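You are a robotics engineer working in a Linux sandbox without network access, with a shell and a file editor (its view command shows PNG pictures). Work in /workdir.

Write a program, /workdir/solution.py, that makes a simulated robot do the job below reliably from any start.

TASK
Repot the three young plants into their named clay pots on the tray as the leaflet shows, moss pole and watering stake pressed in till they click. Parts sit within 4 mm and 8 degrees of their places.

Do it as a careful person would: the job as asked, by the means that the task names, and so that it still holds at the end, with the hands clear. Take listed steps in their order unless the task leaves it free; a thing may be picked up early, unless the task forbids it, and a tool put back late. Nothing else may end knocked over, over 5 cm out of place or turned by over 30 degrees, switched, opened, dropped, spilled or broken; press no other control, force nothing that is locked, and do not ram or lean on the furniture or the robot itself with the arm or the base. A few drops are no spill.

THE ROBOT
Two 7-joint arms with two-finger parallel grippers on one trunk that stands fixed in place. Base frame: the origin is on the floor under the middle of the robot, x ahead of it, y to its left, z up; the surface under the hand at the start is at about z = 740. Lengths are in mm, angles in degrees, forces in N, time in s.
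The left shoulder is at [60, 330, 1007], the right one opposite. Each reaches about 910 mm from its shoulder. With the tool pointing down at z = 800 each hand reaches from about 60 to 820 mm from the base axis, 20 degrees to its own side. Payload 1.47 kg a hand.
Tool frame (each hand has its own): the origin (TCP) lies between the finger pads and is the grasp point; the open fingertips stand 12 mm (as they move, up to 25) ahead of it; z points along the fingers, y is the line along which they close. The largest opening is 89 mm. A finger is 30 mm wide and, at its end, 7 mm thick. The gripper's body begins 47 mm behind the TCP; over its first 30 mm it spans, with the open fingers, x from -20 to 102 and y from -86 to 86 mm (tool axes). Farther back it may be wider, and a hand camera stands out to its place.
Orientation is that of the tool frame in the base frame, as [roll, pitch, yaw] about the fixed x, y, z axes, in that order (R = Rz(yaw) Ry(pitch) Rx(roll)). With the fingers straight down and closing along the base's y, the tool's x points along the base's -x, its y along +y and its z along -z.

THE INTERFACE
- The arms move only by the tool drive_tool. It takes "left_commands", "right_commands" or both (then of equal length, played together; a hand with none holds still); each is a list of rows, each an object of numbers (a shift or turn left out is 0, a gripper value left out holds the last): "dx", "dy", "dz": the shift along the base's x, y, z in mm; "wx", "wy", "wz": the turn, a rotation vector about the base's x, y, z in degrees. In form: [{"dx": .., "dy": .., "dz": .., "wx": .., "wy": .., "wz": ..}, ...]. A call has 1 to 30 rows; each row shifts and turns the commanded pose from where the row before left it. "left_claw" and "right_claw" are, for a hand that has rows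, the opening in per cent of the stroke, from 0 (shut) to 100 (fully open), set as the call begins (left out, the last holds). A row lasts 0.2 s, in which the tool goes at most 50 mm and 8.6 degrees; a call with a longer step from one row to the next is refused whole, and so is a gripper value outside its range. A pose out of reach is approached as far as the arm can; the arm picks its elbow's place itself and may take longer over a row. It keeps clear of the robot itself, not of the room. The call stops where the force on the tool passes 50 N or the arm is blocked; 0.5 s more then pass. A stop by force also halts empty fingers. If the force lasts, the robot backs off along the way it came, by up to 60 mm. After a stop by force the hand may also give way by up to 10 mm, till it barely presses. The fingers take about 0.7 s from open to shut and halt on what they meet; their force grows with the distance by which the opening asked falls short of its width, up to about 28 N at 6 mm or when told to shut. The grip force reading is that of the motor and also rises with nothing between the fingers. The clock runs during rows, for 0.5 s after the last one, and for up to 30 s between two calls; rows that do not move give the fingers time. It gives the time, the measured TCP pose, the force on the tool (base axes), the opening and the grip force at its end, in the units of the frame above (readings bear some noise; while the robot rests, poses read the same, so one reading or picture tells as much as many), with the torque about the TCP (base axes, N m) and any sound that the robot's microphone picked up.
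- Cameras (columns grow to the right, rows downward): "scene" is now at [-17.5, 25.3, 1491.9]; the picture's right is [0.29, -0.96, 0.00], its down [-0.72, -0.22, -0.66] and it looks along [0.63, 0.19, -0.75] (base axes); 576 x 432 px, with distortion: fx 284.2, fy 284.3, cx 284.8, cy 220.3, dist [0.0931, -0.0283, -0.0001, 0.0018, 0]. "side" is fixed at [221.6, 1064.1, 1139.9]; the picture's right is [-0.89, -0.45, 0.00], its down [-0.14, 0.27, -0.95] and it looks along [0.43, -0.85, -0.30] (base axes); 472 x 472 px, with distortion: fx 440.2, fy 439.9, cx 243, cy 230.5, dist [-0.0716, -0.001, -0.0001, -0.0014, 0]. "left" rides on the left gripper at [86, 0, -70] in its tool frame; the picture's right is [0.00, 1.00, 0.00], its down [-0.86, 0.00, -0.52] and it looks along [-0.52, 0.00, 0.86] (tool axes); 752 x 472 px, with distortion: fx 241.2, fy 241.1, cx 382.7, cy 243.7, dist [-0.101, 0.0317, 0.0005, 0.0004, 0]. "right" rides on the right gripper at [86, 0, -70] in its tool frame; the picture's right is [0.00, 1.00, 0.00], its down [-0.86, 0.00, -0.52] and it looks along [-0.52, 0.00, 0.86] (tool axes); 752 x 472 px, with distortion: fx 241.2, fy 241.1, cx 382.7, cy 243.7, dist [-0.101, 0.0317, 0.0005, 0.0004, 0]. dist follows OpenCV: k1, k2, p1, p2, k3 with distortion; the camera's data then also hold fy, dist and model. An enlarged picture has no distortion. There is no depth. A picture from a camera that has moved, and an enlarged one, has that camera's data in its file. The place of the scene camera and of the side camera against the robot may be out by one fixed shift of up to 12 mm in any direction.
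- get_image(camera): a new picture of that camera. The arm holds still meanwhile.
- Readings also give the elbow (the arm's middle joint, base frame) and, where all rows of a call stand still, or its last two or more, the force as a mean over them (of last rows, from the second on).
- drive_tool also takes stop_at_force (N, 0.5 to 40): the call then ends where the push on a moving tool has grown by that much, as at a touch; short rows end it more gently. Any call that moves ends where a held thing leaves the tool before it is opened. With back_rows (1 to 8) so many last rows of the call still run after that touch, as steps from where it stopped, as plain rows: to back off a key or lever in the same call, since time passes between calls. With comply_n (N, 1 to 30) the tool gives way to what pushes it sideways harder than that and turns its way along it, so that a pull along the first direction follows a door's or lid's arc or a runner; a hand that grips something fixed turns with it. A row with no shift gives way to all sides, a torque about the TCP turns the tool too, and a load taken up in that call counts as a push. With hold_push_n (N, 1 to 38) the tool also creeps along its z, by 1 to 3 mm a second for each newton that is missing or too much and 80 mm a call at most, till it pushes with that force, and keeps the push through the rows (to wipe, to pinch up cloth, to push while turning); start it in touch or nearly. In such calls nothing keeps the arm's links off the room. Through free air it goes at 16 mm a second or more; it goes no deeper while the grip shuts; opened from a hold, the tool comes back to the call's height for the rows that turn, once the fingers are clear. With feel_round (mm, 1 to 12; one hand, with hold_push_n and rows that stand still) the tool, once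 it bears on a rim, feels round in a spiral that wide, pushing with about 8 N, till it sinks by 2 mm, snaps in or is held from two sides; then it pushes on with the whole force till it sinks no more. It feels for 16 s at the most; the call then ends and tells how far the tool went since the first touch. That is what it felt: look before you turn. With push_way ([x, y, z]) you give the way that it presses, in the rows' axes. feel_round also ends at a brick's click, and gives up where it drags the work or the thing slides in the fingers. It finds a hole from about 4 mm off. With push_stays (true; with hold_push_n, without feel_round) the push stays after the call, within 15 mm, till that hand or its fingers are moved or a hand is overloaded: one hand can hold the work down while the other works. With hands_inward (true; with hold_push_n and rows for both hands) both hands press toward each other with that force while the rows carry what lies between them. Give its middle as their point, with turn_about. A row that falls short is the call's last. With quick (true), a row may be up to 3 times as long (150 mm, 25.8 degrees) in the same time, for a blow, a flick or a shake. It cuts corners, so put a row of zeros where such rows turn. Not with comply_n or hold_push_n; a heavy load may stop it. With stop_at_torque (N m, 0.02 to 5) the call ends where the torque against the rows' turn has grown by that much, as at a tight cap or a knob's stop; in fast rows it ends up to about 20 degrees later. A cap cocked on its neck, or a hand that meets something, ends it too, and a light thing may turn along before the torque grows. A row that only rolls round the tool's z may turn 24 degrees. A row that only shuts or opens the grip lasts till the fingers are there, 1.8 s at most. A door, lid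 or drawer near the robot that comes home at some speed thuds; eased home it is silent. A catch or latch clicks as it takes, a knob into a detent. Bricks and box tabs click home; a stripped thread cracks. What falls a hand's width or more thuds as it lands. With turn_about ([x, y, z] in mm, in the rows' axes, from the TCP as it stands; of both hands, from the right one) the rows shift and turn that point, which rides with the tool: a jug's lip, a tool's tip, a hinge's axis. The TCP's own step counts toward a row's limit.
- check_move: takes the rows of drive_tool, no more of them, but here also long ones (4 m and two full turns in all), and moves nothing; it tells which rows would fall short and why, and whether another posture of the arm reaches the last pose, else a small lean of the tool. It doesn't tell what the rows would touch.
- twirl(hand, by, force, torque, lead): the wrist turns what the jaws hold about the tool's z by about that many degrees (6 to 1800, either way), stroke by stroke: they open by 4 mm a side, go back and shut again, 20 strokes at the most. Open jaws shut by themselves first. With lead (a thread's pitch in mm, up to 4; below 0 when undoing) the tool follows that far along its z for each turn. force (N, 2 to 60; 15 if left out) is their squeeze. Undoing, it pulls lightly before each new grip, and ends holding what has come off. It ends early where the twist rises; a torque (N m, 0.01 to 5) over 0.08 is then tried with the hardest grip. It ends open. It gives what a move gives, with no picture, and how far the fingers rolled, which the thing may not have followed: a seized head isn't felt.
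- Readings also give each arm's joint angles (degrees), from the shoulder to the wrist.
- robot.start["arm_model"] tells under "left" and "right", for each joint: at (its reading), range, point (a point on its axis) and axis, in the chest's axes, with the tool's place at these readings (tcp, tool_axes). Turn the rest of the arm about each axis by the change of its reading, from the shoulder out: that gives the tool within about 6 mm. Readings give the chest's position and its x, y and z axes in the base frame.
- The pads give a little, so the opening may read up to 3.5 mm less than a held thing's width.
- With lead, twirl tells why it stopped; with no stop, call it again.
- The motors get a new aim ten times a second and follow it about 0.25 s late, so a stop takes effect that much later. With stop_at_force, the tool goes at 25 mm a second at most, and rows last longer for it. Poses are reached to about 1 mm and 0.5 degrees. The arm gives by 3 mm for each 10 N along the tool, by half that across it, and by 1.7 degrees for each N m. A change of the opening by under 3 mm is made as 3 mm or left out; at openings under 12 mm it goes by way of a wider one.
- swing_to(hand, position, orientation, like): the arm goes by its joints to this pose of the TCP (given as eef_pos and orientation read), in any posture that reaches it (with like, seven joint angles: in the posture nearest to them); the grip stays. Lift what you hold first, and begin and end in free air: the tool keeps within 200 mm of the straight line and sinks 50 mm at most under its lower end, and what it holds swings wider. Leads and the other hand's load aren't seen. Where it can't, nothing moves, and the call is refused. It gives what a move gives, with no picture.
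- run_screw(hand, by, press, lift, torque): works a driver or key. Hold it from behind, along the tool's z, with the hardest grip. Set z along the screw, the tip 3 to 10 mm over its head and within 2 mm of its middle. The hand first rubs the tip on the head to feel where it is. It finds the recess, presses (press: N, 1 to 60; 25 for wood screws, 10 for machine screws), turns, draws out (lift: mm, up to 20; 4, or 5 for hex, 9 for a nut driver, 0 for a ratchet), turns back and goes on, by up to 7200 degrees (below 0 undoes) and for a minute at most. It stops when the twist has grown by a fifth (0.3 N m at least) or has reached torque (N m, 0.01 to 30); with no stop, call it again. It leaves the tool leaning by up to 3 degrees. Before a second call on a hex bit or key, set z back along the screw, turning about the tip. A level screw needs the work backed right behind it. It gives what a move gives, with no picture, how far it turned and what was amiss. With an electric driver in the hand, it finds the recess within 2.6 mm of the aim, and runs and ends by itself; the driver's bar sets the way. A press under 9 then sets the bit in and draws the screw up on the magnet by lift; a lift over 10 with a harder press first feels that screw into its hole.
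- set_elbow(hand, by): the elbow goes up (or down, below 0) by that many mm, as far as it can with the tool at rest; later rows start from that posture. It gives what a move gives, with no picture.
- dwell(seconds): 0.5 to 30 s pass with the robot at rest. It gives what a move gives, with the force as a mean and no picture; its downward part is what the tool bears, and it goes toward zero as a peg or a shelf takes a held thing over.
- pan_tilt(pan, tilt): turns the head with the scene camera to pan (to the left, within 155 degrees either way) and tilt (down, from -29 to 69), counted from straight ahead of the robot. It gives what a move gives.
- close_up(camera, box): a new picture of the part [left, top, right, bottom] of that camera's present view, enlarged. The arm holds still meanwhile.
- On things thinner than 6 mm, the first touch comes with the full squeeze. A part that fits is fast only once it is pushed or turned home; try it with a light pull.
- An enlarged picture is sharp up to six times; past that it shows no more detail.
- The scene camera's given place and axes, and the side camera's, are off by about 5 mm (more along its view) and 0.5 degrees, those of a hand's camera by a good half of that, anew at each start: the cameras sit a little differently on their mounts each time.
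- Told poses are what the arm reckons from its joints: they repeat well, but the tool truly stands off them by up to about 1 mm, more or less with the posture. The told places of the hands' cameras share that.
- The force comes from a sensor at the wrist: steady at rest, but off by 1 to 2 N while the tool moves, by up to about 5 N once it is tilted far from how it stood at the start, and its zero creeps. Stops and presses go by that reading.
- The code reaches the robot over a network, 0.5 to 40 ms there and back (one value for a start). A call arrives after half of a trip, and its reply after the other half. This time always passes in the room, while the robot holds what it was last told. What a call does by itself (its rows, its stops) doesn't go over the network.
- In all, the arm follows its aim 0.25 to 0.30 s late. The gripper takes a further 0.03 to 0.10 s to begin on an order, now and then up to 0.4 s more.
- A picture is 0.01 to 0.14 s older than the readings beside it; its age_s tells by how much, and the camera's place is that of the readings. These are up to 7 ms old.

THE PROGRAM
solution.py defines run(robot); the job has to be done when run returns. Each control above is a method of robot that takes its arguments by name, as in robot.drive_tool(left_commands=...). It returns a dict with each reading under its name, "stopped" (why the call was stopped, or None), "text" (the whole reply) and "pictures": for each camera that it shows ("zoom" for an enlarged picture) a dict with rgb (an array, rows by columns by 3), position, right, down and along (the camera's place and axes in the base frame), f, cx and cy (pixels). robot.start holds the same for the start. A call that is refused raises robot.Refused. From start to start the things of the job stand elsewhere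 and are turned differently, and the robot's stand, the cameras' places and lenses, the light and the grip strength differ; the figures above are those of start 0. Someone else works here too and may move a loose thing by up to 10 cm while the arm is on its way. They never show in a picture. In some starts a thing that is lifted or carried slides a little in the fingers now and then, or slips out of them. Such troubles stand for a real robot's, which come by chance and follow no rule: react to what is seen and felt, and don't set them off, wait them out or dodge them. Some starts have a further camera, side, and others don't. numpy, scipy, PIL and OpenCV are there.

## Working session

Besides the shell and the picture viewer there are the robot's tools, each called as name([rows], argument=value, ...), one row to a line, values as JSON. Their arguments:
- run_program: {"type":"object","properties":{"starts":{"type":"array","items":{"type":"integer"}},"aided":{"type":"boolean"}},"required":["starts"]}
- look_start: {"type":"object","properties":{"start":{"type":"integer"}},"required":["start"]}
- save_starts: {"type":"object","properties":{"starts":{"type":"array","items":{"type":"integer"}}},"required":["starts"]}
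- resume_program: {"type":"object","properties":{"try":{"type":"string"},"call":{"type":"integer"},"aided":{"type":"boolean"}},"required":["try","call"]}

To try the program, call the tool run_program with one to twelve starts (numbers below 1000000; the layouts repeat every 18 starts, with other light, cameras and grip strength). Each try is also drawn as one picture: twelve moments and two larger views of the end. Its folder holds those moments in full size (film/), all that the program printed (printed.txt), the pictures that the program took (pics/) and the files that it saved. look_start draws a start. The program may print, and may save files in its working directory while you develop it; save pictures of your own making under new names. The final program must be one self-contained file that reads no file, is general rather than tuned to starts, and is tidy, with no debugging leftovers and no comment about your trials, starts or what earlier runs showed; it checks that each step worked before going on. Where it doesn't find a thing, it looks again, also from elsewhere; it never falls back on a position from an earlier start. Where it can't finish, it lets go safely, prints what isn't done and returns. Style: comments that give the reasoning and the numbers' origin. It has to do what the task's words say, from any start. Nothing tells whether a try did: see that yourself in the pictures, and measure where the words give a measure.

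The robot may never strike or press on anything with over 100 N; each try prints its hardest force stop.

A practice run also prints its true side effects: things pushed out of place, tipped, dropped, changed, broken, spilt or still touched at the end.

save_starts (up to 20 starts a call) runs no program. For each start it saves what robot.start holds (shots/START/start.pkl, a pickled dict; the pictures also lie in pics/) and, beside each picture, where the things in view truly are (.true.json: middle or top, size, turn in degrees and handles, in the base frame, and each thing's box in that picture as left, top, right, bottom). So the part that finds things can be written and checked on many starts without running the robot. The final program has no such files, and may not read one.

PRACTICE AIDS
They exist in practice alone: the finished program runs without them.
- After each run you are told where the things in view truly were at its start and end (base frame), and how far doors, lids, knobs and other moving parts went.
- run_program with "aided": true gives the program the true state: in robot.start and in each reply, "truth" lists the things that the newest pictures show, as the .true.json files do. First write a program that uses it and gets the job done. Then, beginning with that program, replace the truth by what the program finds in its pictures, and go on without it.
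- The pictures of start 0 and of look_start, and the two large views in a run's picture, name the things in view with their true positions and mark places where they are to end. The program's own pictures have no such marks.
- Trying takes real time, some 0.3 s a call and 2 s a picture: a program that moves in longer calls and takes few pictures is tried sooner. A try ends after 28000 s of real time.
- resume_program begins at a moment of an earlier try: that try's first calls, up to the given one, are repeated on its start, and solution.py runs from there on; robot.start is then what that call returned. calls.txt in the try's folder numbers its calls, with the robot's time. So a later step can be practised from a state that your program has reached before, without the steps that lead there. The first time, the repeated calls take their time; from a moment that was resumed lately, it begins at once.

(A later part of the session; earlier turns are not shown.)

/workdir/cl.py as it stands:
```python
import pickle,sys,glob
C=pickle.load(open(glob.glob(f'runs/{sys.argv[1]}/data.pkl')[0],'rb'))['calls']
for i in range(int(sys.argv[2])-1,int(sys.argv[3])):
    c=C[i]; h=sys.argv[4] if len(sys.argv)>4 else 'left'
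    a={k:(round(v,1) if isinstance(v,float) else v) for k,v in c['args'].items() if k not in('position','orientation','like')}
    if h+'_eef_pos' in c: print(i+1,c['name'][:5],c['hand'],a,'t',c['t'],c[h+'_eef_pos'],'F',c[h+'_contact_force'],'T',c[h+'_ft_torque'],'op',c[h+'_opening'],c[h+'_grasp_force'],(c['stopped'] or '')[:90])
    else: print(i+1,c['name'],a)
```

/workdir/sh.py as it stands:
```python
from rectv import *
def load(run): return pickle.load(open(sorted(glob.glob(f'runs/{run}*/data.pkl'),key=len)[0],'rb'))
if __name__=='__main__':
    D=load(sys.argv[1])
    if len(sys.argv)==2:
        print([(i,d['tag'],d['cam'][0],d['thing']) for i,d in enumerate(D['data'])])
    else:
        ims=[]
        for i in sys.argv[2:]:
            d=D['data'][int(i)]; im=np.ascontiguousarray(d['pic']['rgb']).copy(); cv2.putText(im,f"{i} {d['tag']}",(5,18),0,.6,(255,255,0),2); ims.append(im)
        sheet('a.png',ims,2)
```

```bash
cd /workdir && for s in 2 4; do echo "=========== $s"; awk '/FAULT/{f=1} /moss pole/{f=0} f' runs/030_start$s/log.txt | grep -v 'near p' | cut -c1-130; done
```

```text
=========== 2
######## FAULT topple elephant ear
--- elephant ear left az -81 tilt 30  STOPOVER [420. -40.] c175 t276
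    entry p50 elephant ear ev 196 moved [-1.4  1.4] y-0 err [0 0 0] y0
    grasp p51 elephant ear ev 145 moved [-0.3 -0.3] y-0 err [-1 -1  0] y0
    lift p52  m 0.70/163 [ 0.8  0.1 -0.6] [-0.  1. -0.]
  lifted c186 t293 op 19.8 gf 28.1
  op after 0.0
!!! TROUBLE the elephant ear slipped out of the fingers c192 t300
    seek p53 err [-1  2  1] y0 TILT 2
=== survey c193 t300
   c204 t317 open [11, 10, 9, 12, 13] skew [95.3, 95.3, -5.4] ['err [ 1 -2  0] y0', 'err [ 0 -1  0] y0', 'err [ 0 -3  0] y0'] [[70
--- elephant ear left az -81 tilt 59 t final c204 t317
    entry p57 elephant ear ev 248 moved [-1.6  3.1] y0 err [-1  0  0] y0
    grasp p58 elephant ear ev 225 moved [0.4 0.5] y-0 err [-1  1  0] y0
    lift p59  m 0.82/225 [-1.3  0.2  1. ] [ 0. -0. -0.]
  lifted c216 t349 op 19.8 gf 27.9
    load m 0.80  err [-1  0  0] y0
    load m 0.76  err [ 0  0 -1] y0
    feel 4.0 stop short [ 0.9 -0.1  8.1] F [ 0.4  0.7 -0.6] c224
    out p62 elephant ear ev 247 moved [-0.9  0.5] y0 err [-2  0  0] y0
######## FAULT topple money tree
--- money tree left az -14 tilt 59 t STOPOVER [ 420. -250.] c227 t369
    entry p63 money tree ev 273 moved [ 0.3 -0. ] y-0 err [ 1 -1  0] y0
    grasp p64 money tree ev 155 moved [-1.9  0.3] y2 err [-1  0  0] y2
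    lift p65  m 0.67/176 [ 1.3 -0.6 -0.5] [-2. -0.  2.]
  lifted c238 t389 op 18.2 gf 27.7
  op after 24.3
    load m 0.14  err [-6 11 39] y0 TILT 17
    feel 4.0 stop short [ 0.1 -1.1 36.4] F [ 0.4  0.6 -0.7] c249
    out p67 money tree ev -266 moved [0. 0.] y0 err [24 24  0] y1
!!! TROUBLE the money tree is not where it was c254 t409
=== survey c254 t409
   c265 t425 open [10, 9, 12, 13] skew [95.3, 66.0, -0.6] ['err [ 1 -2  0] y0', 'err [-1 -4  0] y-3', 'err [-2  0  0] y0'] [[706, 
--- money tree right az -119 tilt 39  STOPOVER [ 420. -250.] c265 t425
    entry p71 money tree ev 290 moved [0.8 3.7] y3 err [0 0 0] y1
    grasp p72 money tree ev 157 moved [-0.  -0.3] y-0 err [0 0 0] y0
    lift p73  m 0.68/127 [-0.6 -0.2  1.8] [ 0. -2. -0.]
  lifted c276 t470 op 18.6 gf 27.5
    load m 0.69  err [0 0 1] y1
    feel 4.0 stop short [-0.2  1.   9. ] F [ 1.5  0.8 -0.1] c281
    out p75 money tree ev 294 moved [ 0.3 -0.2] y0 err [1 0 0] y0
--- money tree left az 45 tilt 74 t final c284 t484
    entry p76 money tree ev 251 moved [-0.6 -1.6] y-1 err [ 0 -2  0] y-1
    grasp p77 money tree ev 119 moved [-0.6  1.1] y2 err [-1 -1  0] y1
    lift p78  m 0.63/126 [ 2.8 -0.5  2.1] [-1.  1.  0.]
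  lifted c298 t508 op 17.9 gf 27.4
    load m 0.58 SLID [ 3.4 -1.2  3.6] [-0.4  1.5  0.7] err [ 4 -4  2] y0
    load m 0.60  err [ 2 -1  4] y0 TILT 2
    feel 4.0 stop short [ 0.6  0.3 11.2] F [ 0.2  1.2 -0.8] c307
    out p81 money tree ev 215 moved [-3.3  1.4] y-2 err [ 1 -2  0] y-1
######## FAULT topple monstera
--- monstera right az 44 tilt 85 t STOPOVER [420. 380.] c310 t529
    entry p82 monstera ev 235 moved [-1.  1.] y0 err [ 0 -1  0] y1
    grasp p83 monstera ev 106 moved [ 1.  -0.3] y-1 err [ 1 -1  0] y0
    lift p84  m 0.66/113 [ 0.6  0.3 -0.7] [-0. -0.  0.]
  lifted c323 t553 op 31.9 gf 27.8
  op after 35.3
    load m 0.12  err [ 6 13 43] y-27 TILT 7
    feel 4.0 stop short [ 1.3  0.4 49.3] F [5.4 1.3 3.2] c335
    feel 4.0 stop short [ 0.9 -0.4 17.7] F [5.  1.1 1.2] c337
    out p86 monstera ev 0 moved [0. 0.] y0 err [-3 14  0] y-22
--- monstera right az 44 tilt 85 t STOPOVER [420. -40.] c340 t577
    entry p87 monstera ev -251 moved [0. 0.] y0 err [-3 14  0] y-22
!!! TROUBLE the monstera is not where it was c344 t613
=== survey c344 t613
   c357 t636 open [9, 12, 13] skew [149.6, -0.1, -0.5] ['err [1 0 0] y-2', 'err [ 1 -2  0] y0', 'err [-2  0  0] y0'] [[706, 206], 
--- monstera left az 177 tilt 80 t STOPOVER [560. 310.] c357 t636
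    entry p91 monstera ev 260 moved [-1.8 -0.7] y1 err [-1 -1  0] y-1
    grasp p92 monstera ev 153 moved [0.7 0.1] y1 err [ 0 -1  0] y-1
    lift p93  m 0.67/122 [ 0.6  0.7 -0.5] [-2. -1.  0.]
  lifted c370 t683 op 24.3 gf 28.2
    load m 0.65  err [2 0 0] y2
    feel 4.0 stop short [ 0.4 -0.3  9. ] F [ 0.7  0.7 -0.3] c376
    out p95 monstera ev 279 moved [-0.6 -0.4] y-3 err [-1 -1  0] y-1
--- monstera right az -90 tilt 45 t STOPOVER [420. -40.] c379 t697
    entry p96 monstera ev 244 moved [1.6 0.8] y0 err [1 0 0] y-1
    grasp p97 monstera ev 199 moved [-0.1 -0.3] y0 err [1 0 0] y-1
    lift p98  m 0.81/203 [-1.7 -0.1 -0.4] [-0. -1. -0.]
  lifted c393 t719 op 16.7 gf 28.1
    load m 0.80  err [0 0 2] y0 TILT 2
    feel 4.0 stop short [-0.8  0.1  9.2] F [ 2.7  1.7 -1.4] c399
    out p100 monstera ev 248 moved [-0.7  0.5] y-0 err [ 0 -1  0] y0
--- monstera left az 44 tilt 85 t final c402 t736
    entry p101 monstera ev 260 moved [-1.7 -0.2] y-1 err [-2 -1  0] y-1
    grasp p102 monstera ev 132 moved [0.6 0.6] y0 err [-1  0  0] y-1
    lift p103  m 0.73/112 [0.8 1.2 0.3] [-1.  0. -0.]
  lifted c417 t761 op 31.5 gf 28.0
    load m 0.62 SLID [1.2 4.4 0.4] [-0.6  0.2 -1.7] err [-3 -4  3] y-2 TILT 2
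    load m 0.67  err [ 0 -2  1] y-2
    feel 4.0 stop short [0.6 0.3 9.4] F [ 0.7  1.1 -0.6] c427
    out p106 monstera ev 220 moved [-1.4  0.3] y1 err [-1 -2  0] y-2
=========== 4
######## FAULT topple elephant ear
--- elephant ear left az -81 tilt 45  STOPOVER [560. 520.] c152 t263
    entry p44 elephant ear ev 226 moved [-2.8  2. ] y-0 err [-2  2  0] y0
    grasp p45 elephant ear ev 151 moved [-1.6  2.1] y-0 err [-4  4  0] y0
    lift p46  m 0.68/160 [-1.9  0.3  4.7] [-0.  1.  0.]
  lifted c164 t283 op 18.8 gf 25.6
  op after 0.0
!!! TROUBLE the elephant ear slipped out of the fingers c171 t298
    seek p47 err [  4 152  39] y-15 TILT 82
=== survey c172 t298
   c183 t316 open [11, 10, 9, 12, 13] skew [101.7, 101.7, 33.8] ['err [1 1 0] y0', 'err [0 1 0] y0', 'err [-18 113  69] y39 TILT 8
--- elephant ear left az -81 tilt 59 t final c183 t316
    entry p51 elephant ear ev 242 moved [0.6 1.5] y2 err [-17 114  69] y42 TILT 82
    grasp p52 elephant ear ev 226 moved [ 0.4 -0.1] y0 err [-17 114  69] y42 TILT 82
    lift p53  m 0.78/226 [-0.4  0.6 -0.1] [-0. -0. -0.]
  lifted c195 t367 op 19.6 gf 26.0
    load m 0.81  err [ 0 -1  1] y0
    load m 0.76  err [ 0 -1  2] y0
    feel 4.0 stop short [-0.3 -0.5  9.7] F [-0.8 -0.3  2.4] c203
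    out p56 elephant ear ev 246 moved [-1.  -0.2] y-1 err [ 0 -1  0] y0
######## FAULT topple money tree
--- money tree left az -105 tilt 39  STOPOVER [560. 100.] c206 t387
    entry p57 money tree ev 248 moved [-1.3 -3.7] y1 err [-2 -2  0] y1
    grasp p58 money tree ev 0 moved [0. 0.] y0 err [-2 -2  0] y1
    lift p59  m 0.45/115 [ 3.  -0.7 -2.9] [-1.  1. -1.]
  lifted c218 t407 op 18.4 gf 25.9
  op after 17.7
    load m 0.34  err [ 3  4 43] y15 TILT 4
    feel 4.0 stop short [ 2.5  0.6 48.1] F [-0.7 -0.5 -0.1] c229
    out p61 money tree ev 286 moved [-1.7 -0.1] y-15 err [-1  0  0] y1
--- money tree left az 45 tilt 74 t final c234 t428
    entry p62 money tree ev 248 moved [0.8 0.1] y-1 err [0 0 0] y0
    grasp p63 money tree ev 127 moved [ 0.1 -0.3] y0 err [ 0 -1  0] y0
    lift p64  m 0.53/136 [ 0.3 -0.1 -0.4] [ 0. -0.  0.]
  lifted c247 t450 op 18.1 gf 26.6
    load m 0.54  err [ 0 -2 -1] y0
    load m 0.58  err [ 0 -2  0] y0
    feel 4.0 stop short [-0.1  0.4  7.7] F [-0.7 -0.6  2.9] c255
    out p67 money tree ev 221 moved [-1.1  2.1] y-0 err [-1  0  0] y-1
--- monstera right az 44 tilt 85 t STOPOVER [490. 380.] c258 t469
    entry p68 monstera ev 230 moved [-0.1 -1.4] y-0 err [1 0 0] y0
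    grasp p69 monstera ev 117 moved [0.6 0.5] y-1 err [2 0 0] y-1
    lift p70  m 0.64/123 [0.1 1.5 0. ] [ 1. -0. -1.]
  lifted c271 t521 op 31.9 gf 25.9
    load m 0.72  err [1 1 1] y-1
    feel 4.0 stop short [0.5 0.3 9.4] F [ 1.  -0.3 -0.8] c277
    out p72 monstera ev 258 moved [ 1.  -0.1] y1 err [1 1 0] y-1
--- monstera left az 44 tilt 85 t STOPOVER [630. 590.] c280 t539
    entry p73 monstera ev 258 moved [ 0.3 -1.9] y-0 err [1 0 0] y-1
    grasp p74 monstera ev 138 moved [-0.   0.1] y-0 err [1 0 0] y-1
    lift p75  m 0.74/119 [-0.3  1.9  1.1] [ 0.  0. -1.]
  lifted c295 t565 op 31.9 gf 26.0
    load m 0.71 SLID [0.4 5.1 1. ] [ 0.3  0.2 -2.4] err [ 6 -4  1] y-2 TILT 3
    feel 4.0 stop short [ 1.1 -0.4  7.8] F [-1.6 -0.9  1.3] c300
    out p77 monstera ev 263 moved [-0.7 -0.3] y0 err [ 1 -2  0] y-1
--- monstera left az 2 tilt 84 t final c305 t581
    entry p78 monstera ev 264 moved [-2.1  0.4] y0 err [-2 -2  0] y-1
    grasp p79 monstera ev 191 moved [1.3 0.8] y-0 err [ 0 -1  0] y-1
    lift p80  m 0.61/183 [-0.4  1.4  0.9] [-0. -0. -1.]
  lifted c318 t603 op 23.9 gf 25.6
    load m 0.49  err [-1 -1 -1] y-1
    load m 0.49  err [-1 -1  0] y-1
    feel 4.0 stop short [ 0.9 -0.2  8.3] F [-0.2 -0.5  1.2] c326
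    out p83 monstera ev 242 moved [-0.8  3. ] y-1 err [-1  2  0] y-3
```

```bash
cd /workdir && for s in 7 8; do echo "=========== $s"; awk '/FAULT/{f=1} /moss pole/{f=0} f' runs/030_start$s/log.txt | grep -v 'near p' | cut -c1-130; done
```

```text
=========== 7
######## FAULT topple elephant ear
--- elephant ear left az -81 tilt 45  STOPOVER [560. 170.] c176 t322
    entry p49 elephant ear ev 223 moved [-2.9 -1.6] y-0 err [-1  3  0] y0
    grasp p50 elephant ear ev 148 moved [-0.4  0.2] y-0 err [-1  3  0] y0
    lift p51  m 0.67/162 [ 0.1 -0.2  1.9] [-1.  1. -0.]
  lifted c191 t348 op 19.2 gf 28.1
  op after 0.0
!!! TROUBLE the elephant ear slipped out of the fingers c198 t359
    seek p52 err [-1  1  0] y0
=== survey c199 t359
   c210 t378 open [11, 10, 9, 12, 13] skew [104.4, 104.4, -19.4] ['err [3 3 0] y0', 'err [2 5 0] y0', 'err [-1  1  0] y0'] [[730, 
--- elephant ear left az -81 tilt 30  final c210 t378
    entry p56 elephant ear ev 231 moved [-0.2  0.5] y0 err [-1  2  0] y0
    grasp p57 elephant ear ev 169 moved [-0.1 -0.5] y0 err [-1  1  0] y1
    lift p58  m 0.73/164 [-1.   0.1  2.1] [-0. -0. -0.]
  lifted c220 t408 op 19.5 gf 28.1
    load m 0.77  err [1 2 0] y0
    load m 0.78  err [0 2 0] y0
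    feel 4.0 stop short [ 1.  -0.8  8.7] F [1.9 0.9 2.1] c228
    out p61 elephant ear ev 194 moved [-0.9  1.4] y-0 err [0 3 0] y-1
######## FAULT drop money tree
--- money tree right az -59 tilt 39  STOPOVER [490. 100.] c231 t427
    entry p62 money tree ev 247 moved [-3.6 -3. ] y-0 err [-1  2  0] y0
    grasp p63 money tree ev 77 moved [ 0.7 -0.9] y-4 err [-1  1  0] y-4
    lift p64  m 0.54/90 [0.6 0.  0.8] [-0. -0. -0.]
  lifted c245 t454 op 18.9 gf 27.5
  op after 17.3
    load m 0.33  err [-9  4 43] y-32 TILT 3
    feel 4.0 stop short [ 0.6 -0.2 49.5] F [-1.4 -1.5  1.1] c256
    feel 4.0 stop short [-1.1 -0.7 27.7] F [-0.7 -1.1  0.4] c258
    out p66 money tree ev 0 moved [0. 0.] y0 err [-3  7  0] y-31
--- money tree right az -59 tilt 39  STOPOVER [ 420. -180.] c261 t475
    entry p67 money tree ev 0 moved [0. 0.] y0 err [-3  7  0] y-31
    grasp p68 money tree ev 117 moved [ 3.1 -6.8] y11 err [0 0 0] y-20
    lift p69  m 0.58/100 [-0.8  1.2  1.5] [-1. -1. -2.]
  lifted c273 t496 op 18.9 gf 27.6
    load m 0.61  err [0 3 0] y-20
    feel 4.0 stop short [0.5 1.2 8.3] F [ 0.6  1.1 -0.4] c279
    out p71 money tree ev 0 moved [0. 0.] y0 err [1 2 0] y-19
--- money tree left az 105 tilt 85 t final c282 t513
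    entry p72 money tree ev 0 moved [0. 0.] y0 err [1 2 0] y-19
    grasp p73 money tree ev 0 moved [0. 0.] y0 err [1 2 0] y-19
    lift p74 SLID! m 0.24/143 [-0.2  2.5  2.2] [-1.  1. -1.]
    feel 3.0 stop short [ 0.3  0.2 -0.1] F [3.2 3.6 4.3] c294
!!! TROUBLE the money tree did not come along as it was taken c296 t541
=== survey c298 t545
   c309 t563 open [10, 9, 12, 13] skew [104.4, -9.5, -0.1] ['err [3 3 0] y0', 'err [4 0 0] y-1', 'err [0 3 0] y0'] [[730, 94], [72
--- money tree left az 45 tilt 74 t final c309 t563
    entry p78 money tree ev 254 moved [-1.2 -0.8] y2 err [ 2 -1  0] y1
    grasp p79 money tree ev 144 moved [-1.1  0.4] y-1 err [1 0 0] y0
    lift p80  m 0.53/146 [ 0.6 -1.1  1. ] [0. 0. 0.]
  lifted c322 t595 op 17.9 gf 27.6
    load m 0.52  err [1 0 0] y0
    load m 0.53  err [1 1 0] y1
    feel 4.0 stop short [ 0.2 -0.4  8.4] F [3.8 2.4 4.6] c328
    out p83 money tree ev 220 moved [-0.7  0.4] y-0 err [0 1 0] y0
######## FAULT drop monstera
--- monstera right az 44 tilt 85 t STOPOVER [490. 380.] c331 t614
    entry p84 monstera ev 240 moved [-1.9 -3.1] y-0 err [1 0 0] y0
    grasp p85 monstera ev 119 moved [-0.1 -1.1] y-1 err [ 1 -1  0] y-1
    lift p86  m 0.60/122 [1.  0.2 1. ] [ 0.  0. -0.]
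  lifted c345 t639 op 32.0 gf 27.4
  op after 41.6
    load m 0.11  err [-3 -4 47] y-13 TILT 11
   STOP 357 stopped in row 3 (right hand): the held thing left the tool; the commanded pose is now the measured one
    feel 4.0 stop short [-0.4  0.1 35. ] F [-0.4  0.5  0.1] c357
    out p88 monstera ev -257 moved [0. 0.] y0 err [-9 84  2] y-29 TILT 6
!!! TROUBLE the monstera is not where it was c362 t664
=== survey c362 t664
   HEARD ['heard: thud'] 364
!!! TROUBLE not to be found: monstera c391 t740
=== survey c391 t740
!!! TROUBLE not to be found: monstera c419 t843
=== survey c419 t843
!!! TROUBLE not to be found: monstera c447 t949
END c449 t986 cpu 438
=========== 8
######## FAULT topple elephant ear
--- elephant ear left az -20 tilt 72 t STOPOVER [ 420. -110.] c146 t257
    entry p44 elephant ear ev 234 moved [-2.4 -1. ] y-0 err [0 0 0] y0
    grasp p45 elephant ear ev 223 moved [-0.1  0.1] y0 err [0 0 0] y1
    lift p46  m 0.71/194 [0.  2.8 4.8] [-1.  1. -1.]
  lifted c158 t276 op 24.4 gf 28.3
  op after 22.8
    load m 0.24  err [-6  1 44] y2 TILT 8
    feel 4.0 stop short [-1.3 -2.  46.1] F [ 0.3 -0.3 -0.2] c169
    out p48 elephant ear ev 273 moved [-11.9  -3.3] y1 err [0 0 0] y1
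--- elephant ear left az -81 tilt 30  final c174 t296
    entry p49 elephant ear ev 225 moved [-0.1  0.3] y-0 err [0 0 0] y1
    grasp p50 elephant ear ev 165 moved [-0.5  0.3] y-1 err [-1  1  0] y0
    lift p51  m 0.76/163 [-1.2 -1.2  2. ] [ 0. -0. -1.]
  lifted c186 t315 op 19.6 gf 28.0
    load m 0.69  err [0 0 0] y0
    load m 0.76  err [0 0 0] y0
    feel 4.0 stop short [ 0.3 -0.1  9. ] F [ 0.5 -0.5 -0.2] c194
    out p54 elephant ear ev 194 moved [-0.6 -0.1] y0 err [-1 -1  0] y0
######## FAULT topple money tree
--- money tree right az 14 tilt 74 t STOPOVER [420. 240.] c197 t336
    entry p55 money tree ev 239 moved [-1.5 -3. ] y1 err [2 0 0] y2
    grasp p56 money tree ev 0 moved [0. 0.] y0 err [2 0 0] y2
    lift p57  m 0.51/145 [ 1.8 -4.3 -0.6] [-1.  0.  2.]
  lifted c211 t362 op 17.9 gf 27.7
  op after 21.2
    load m 0.06  err [-8 18 51] y-9 TILT 32
    feel 4.0 stop short [-0.3  0.4 43.8] F [0.  0.8 0.1] c220
    out p59 money tree ev -240 moved [0. 0.] y0 err [ 30 -46  34] y16 TILT 80
!!! TROUBLE the money tree is not where it was c225 t383
=== survey c225 t383
   c238 t405 open [10, 9, 12, 13] skew [70.2, 161.5, 0.4] ['err [4 3 0] y1', 'err [ 68 -93  62] y28 TILT 80', 'err [-1 -1  0] y1']
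--- money tree left az 119 tilt 85 t final c238 t405
    entry p63 money tree ev 252 moved [-2.3  1.5] y-1 err [ 66 -92  62] y27 TILT 80
    grasp p64 money tree ev 0 moved [0. 0.] y0 err [ 66 -92  62] y27 TILT 80
    lift p65  m 0.52/182 [-2.6  0.4 -2.5] [ 2. -2. -1.]
  lifted c250 t457 op 18.4 gf 27.6
    load m 0.42  err [ 0 -2  3] y0
    load m 0.49  err [ 0 -1  3] y0
    feel 4.0 stop short [ 0.7 -0.1 11.3] F [ 0.8 -0.3 -0.4] c257
    out p68 money tree ev 245 moved [0.4 1. ] y1 err [1 1 0] y1
######## FAULT topple monstera
--- monstera right az 44 tilt 85 t STOPOVER [ 420. -180.] c260 t478
    entry p69 monstera ev 233 moved [-2.2 -2.9] y-1 err [1 0 0] y0
    grasp p70 monstera ev 116 moved [-0.4 -0.2] y0 err [1 0 0] y0
    lift p71  m 0.72/119 [1.6 2.7 0.6] [-0.  0. -1.]
  lifted c274 t504 op 31.5 gf 27.8
  op after 22.1
    load m 0.18  err [-7 12 52] y-22 TILT 38
    feel 4.0 stop short [ 0.3  0.2 41.1] F [-0.3  0.1  0. ] c284
    out p73 monstera ev -257 moved [0. 0.] y0 err [-32 -85  39] y-133 TILT 80
!!! TROUBLE the monstera is not where it was c289 t525
=== survey c289 t525
   c302 t548 open [9, 12, 13] skew [-72.0, -1.0, -0.0] ['err [ 63 -87  67] y-15 TILT 80', 'err [1 1 0] y-1', 'err [-1 -1  0] y0'] 
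--- monstera right az -90 tilt 45 t STOPOVER [ 420. -110.] c302 t548
    entry p77 monstera ev 244 moved [-2.6  2.1] y0 err [ 60 -84  67] y-14 TILT 80
    grasp p78 monstera ev 201 moved [-0.3 -0.3] y-0 err [ 60 -85  67] y-14 TILT 80
    lift p79 SLID! m 0.09/208 [-3.2  9.7 -0.7] [-1. -0. -5.]
    feel 3.0 stop short [0.3 0.4 0.8] F [0.4 0.2 0.4] c314
!!! TROUBLE the monstera did not come along as it was taken c316 t599
=== survey c318 t604
   c331 t627 open [9, 12, 13] skew [-69.9, -0.9, 0.5] ['err [ 67 -83  67] y-16 TILT 80', 'err [1 1 0] y-1', 'err [-1 -1  0] y1'] [
--- monstera right az -90 tilt 45 t STOPOVER [ 420. -110.] c331 t627
    entry p83 monstera ev 245 moved [-3.1  1.8] y1 err [ 64 -81  66] y-14 TILT 80
    grasp p84 monstera ev 197 moved [-0.4 -0. ] y-1 err [ 64 -81  67] y-15 TILT 80
    lift p85 SLID! m 0.21/203 [-2.2  1.6 -1.7] [-1.  2. -0.]
    feel 3.0 stop short [ 0.4 -0.5 12.3] F [ 0.7 -0.2 -0.7] c342
!!! TROUBLE the monstera did not come along as it was taken c344 t663
=== survey c346 t668
   c359 t690 open [9, 12, 13] skew [-64.2, -0.9, 0.3] ['err [ 70 -81  64] y-12 TILT 80', 'err [1 1 0] y-1', 'err [-1 -1  0] y1'] [
--- monstera right az -40 tilt 60 t STOPOVER [ 420. -180.] c359 t690
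    entry p89 monstera ev 365 moved [-4.8  2.3] y1 err [ 65 -78  64] y-11 TILT 80
    grasp p90 monstera ev 279 moved [ 0.3 -0. ] y0 err [ 65 -79  65] y-11 TILT 80
    lift p91 SLID! m 0.24/242 [0.3 1.5 0.3] [-1.  0. -0.]
    feel 3.0 stop short [-0.5 -0.1 29.8] F [ 0.3  0.2 -1.8] c371
!!! TROUBLE the monstera did not come along as it was taken c373 t726
END c378 t737 cpu 162
```

```bash
cd /workdir && python3 cl.py 030_start7 349 366 right | cut -c1-200; python3 sh.py 030_start7 86 87 88 89 && cp a.png b.png && python3 sh.py 030_start8 78 79 85 91
```

```text
349 drive ['r'] {'right_claw': 46.2} t 650.5 [499.4, 360.7, 890.9] F [-0.5, 0.5, -1.7] T [0.14, 0.0, -0.08] op 41.6 1.8 
350 drive ['r'] {} t 651.2 [499.4, 360.6, 890.8] F [-0.4, 0.6, -1.2] T [0.12, 0.0, -0.08] op 41.6 1.6 
351 drive ['r'] {'right_claw': 0.0} t 652.2 [499.4, 360.5, 890.9] F [-0.7, 0.3, -1.0] T [0.1, 0.05, -0.05] op 41.6 25.7 
352 drive ['r'] {} t 652.9 [499.4, 360.5, 890.9] F [-0.6, 0.8, -1.0] T [0.16, -0.02, -0.12] op 41.6 26.0 
353 drive ['r'] {} t 653.9 [500.2, 359.7, 891.1] F [-1.2, 1.0, -0.7] T [0.22, 0.16, -0.01] op 41.6 25.7 
354 get_image {'camera': 'right'}
355 drive ['r'] {} t 655.0 [501.3, 360.5, 890.7] F [-0.8, -0.5, 4.8] T [0.07, 0.2, 0.03] op 41.6 25.0 
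356 drive ['r'] {} t 655.9 [503.5, 359.4, 888.3] F [1.2, -1.1, 5.7] T [0.04, -0.2, -0.17] op 40.3 22.2 
357 drive ['r'] {'stop_at_force': 4.0} t 657.2 [499.7, 360.5, 876.1] F [-0.4, 0.5, 0.1] T [0.11, 0.0, -0.09] op 23.7 27.4 stopped in row 3 (right hand): the held thing left the tool; the commanded pos
358 drive ['r'] {'right_claw': 38.0} t 658.2 [499.6, 360.4, 875.8] F [-0.5, 0.3, -0.9] T [0.08, 0.0, -0.08] op 33.9 0.2 
359 drive ['r'] {'stop_at_force': 4.0} t 660.1 [500.2, 360.0, 850.8] F [-0.2, 0.9, -0.7] T [0.06, 0.01, -0.08] op 33.9 0.2 
360 drive ['r'] {'right_claw': 70.9} t 661.0 [500.0, 360.1, 850.3] F [-0.7, 1.3, -1.9] T [0.14, 0.04, -0.08] op 62.7 0.1 
361 drive ['r'] {'stop_at_force': 8.0} t 664.8 [494.6, 290.5, 857.1] F [-0.4, 0.9, -2.1] T [0.15, 0.03, -0.07] op 62.7 0.1 
362 get_image {'camera': 'right'}
363 drive ['r'] {} t 667.3 [494.4, 290.5, 1130.2] F [-0.7, 1.0, -2.6] T [0.2, 0.04, -0.07] op 62.7 0.0 
364 swing [] {'hand': 'right'} t 669.6 [577.3, -575.7, 1138.9] F [-0.8, -1.2, 0.5] T [0.09, -0.04, 0.06] op 62.7 0.2 
365 swing [] {'hand': 'right'} t 671.7 [221.6, -799.7, 1130.2] F [-0.5, -0.6, 0.3] T [0.09, -0.05, 0.03] op 62.7 0.1 
366 swing [] {'hand': 'left'} t 673.9 [221.1, -799.8, 1130.2] F [-0.3, -0.6, 0.2] T [0.09, -0.02, 0.02] op 62.7 0.1 
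```

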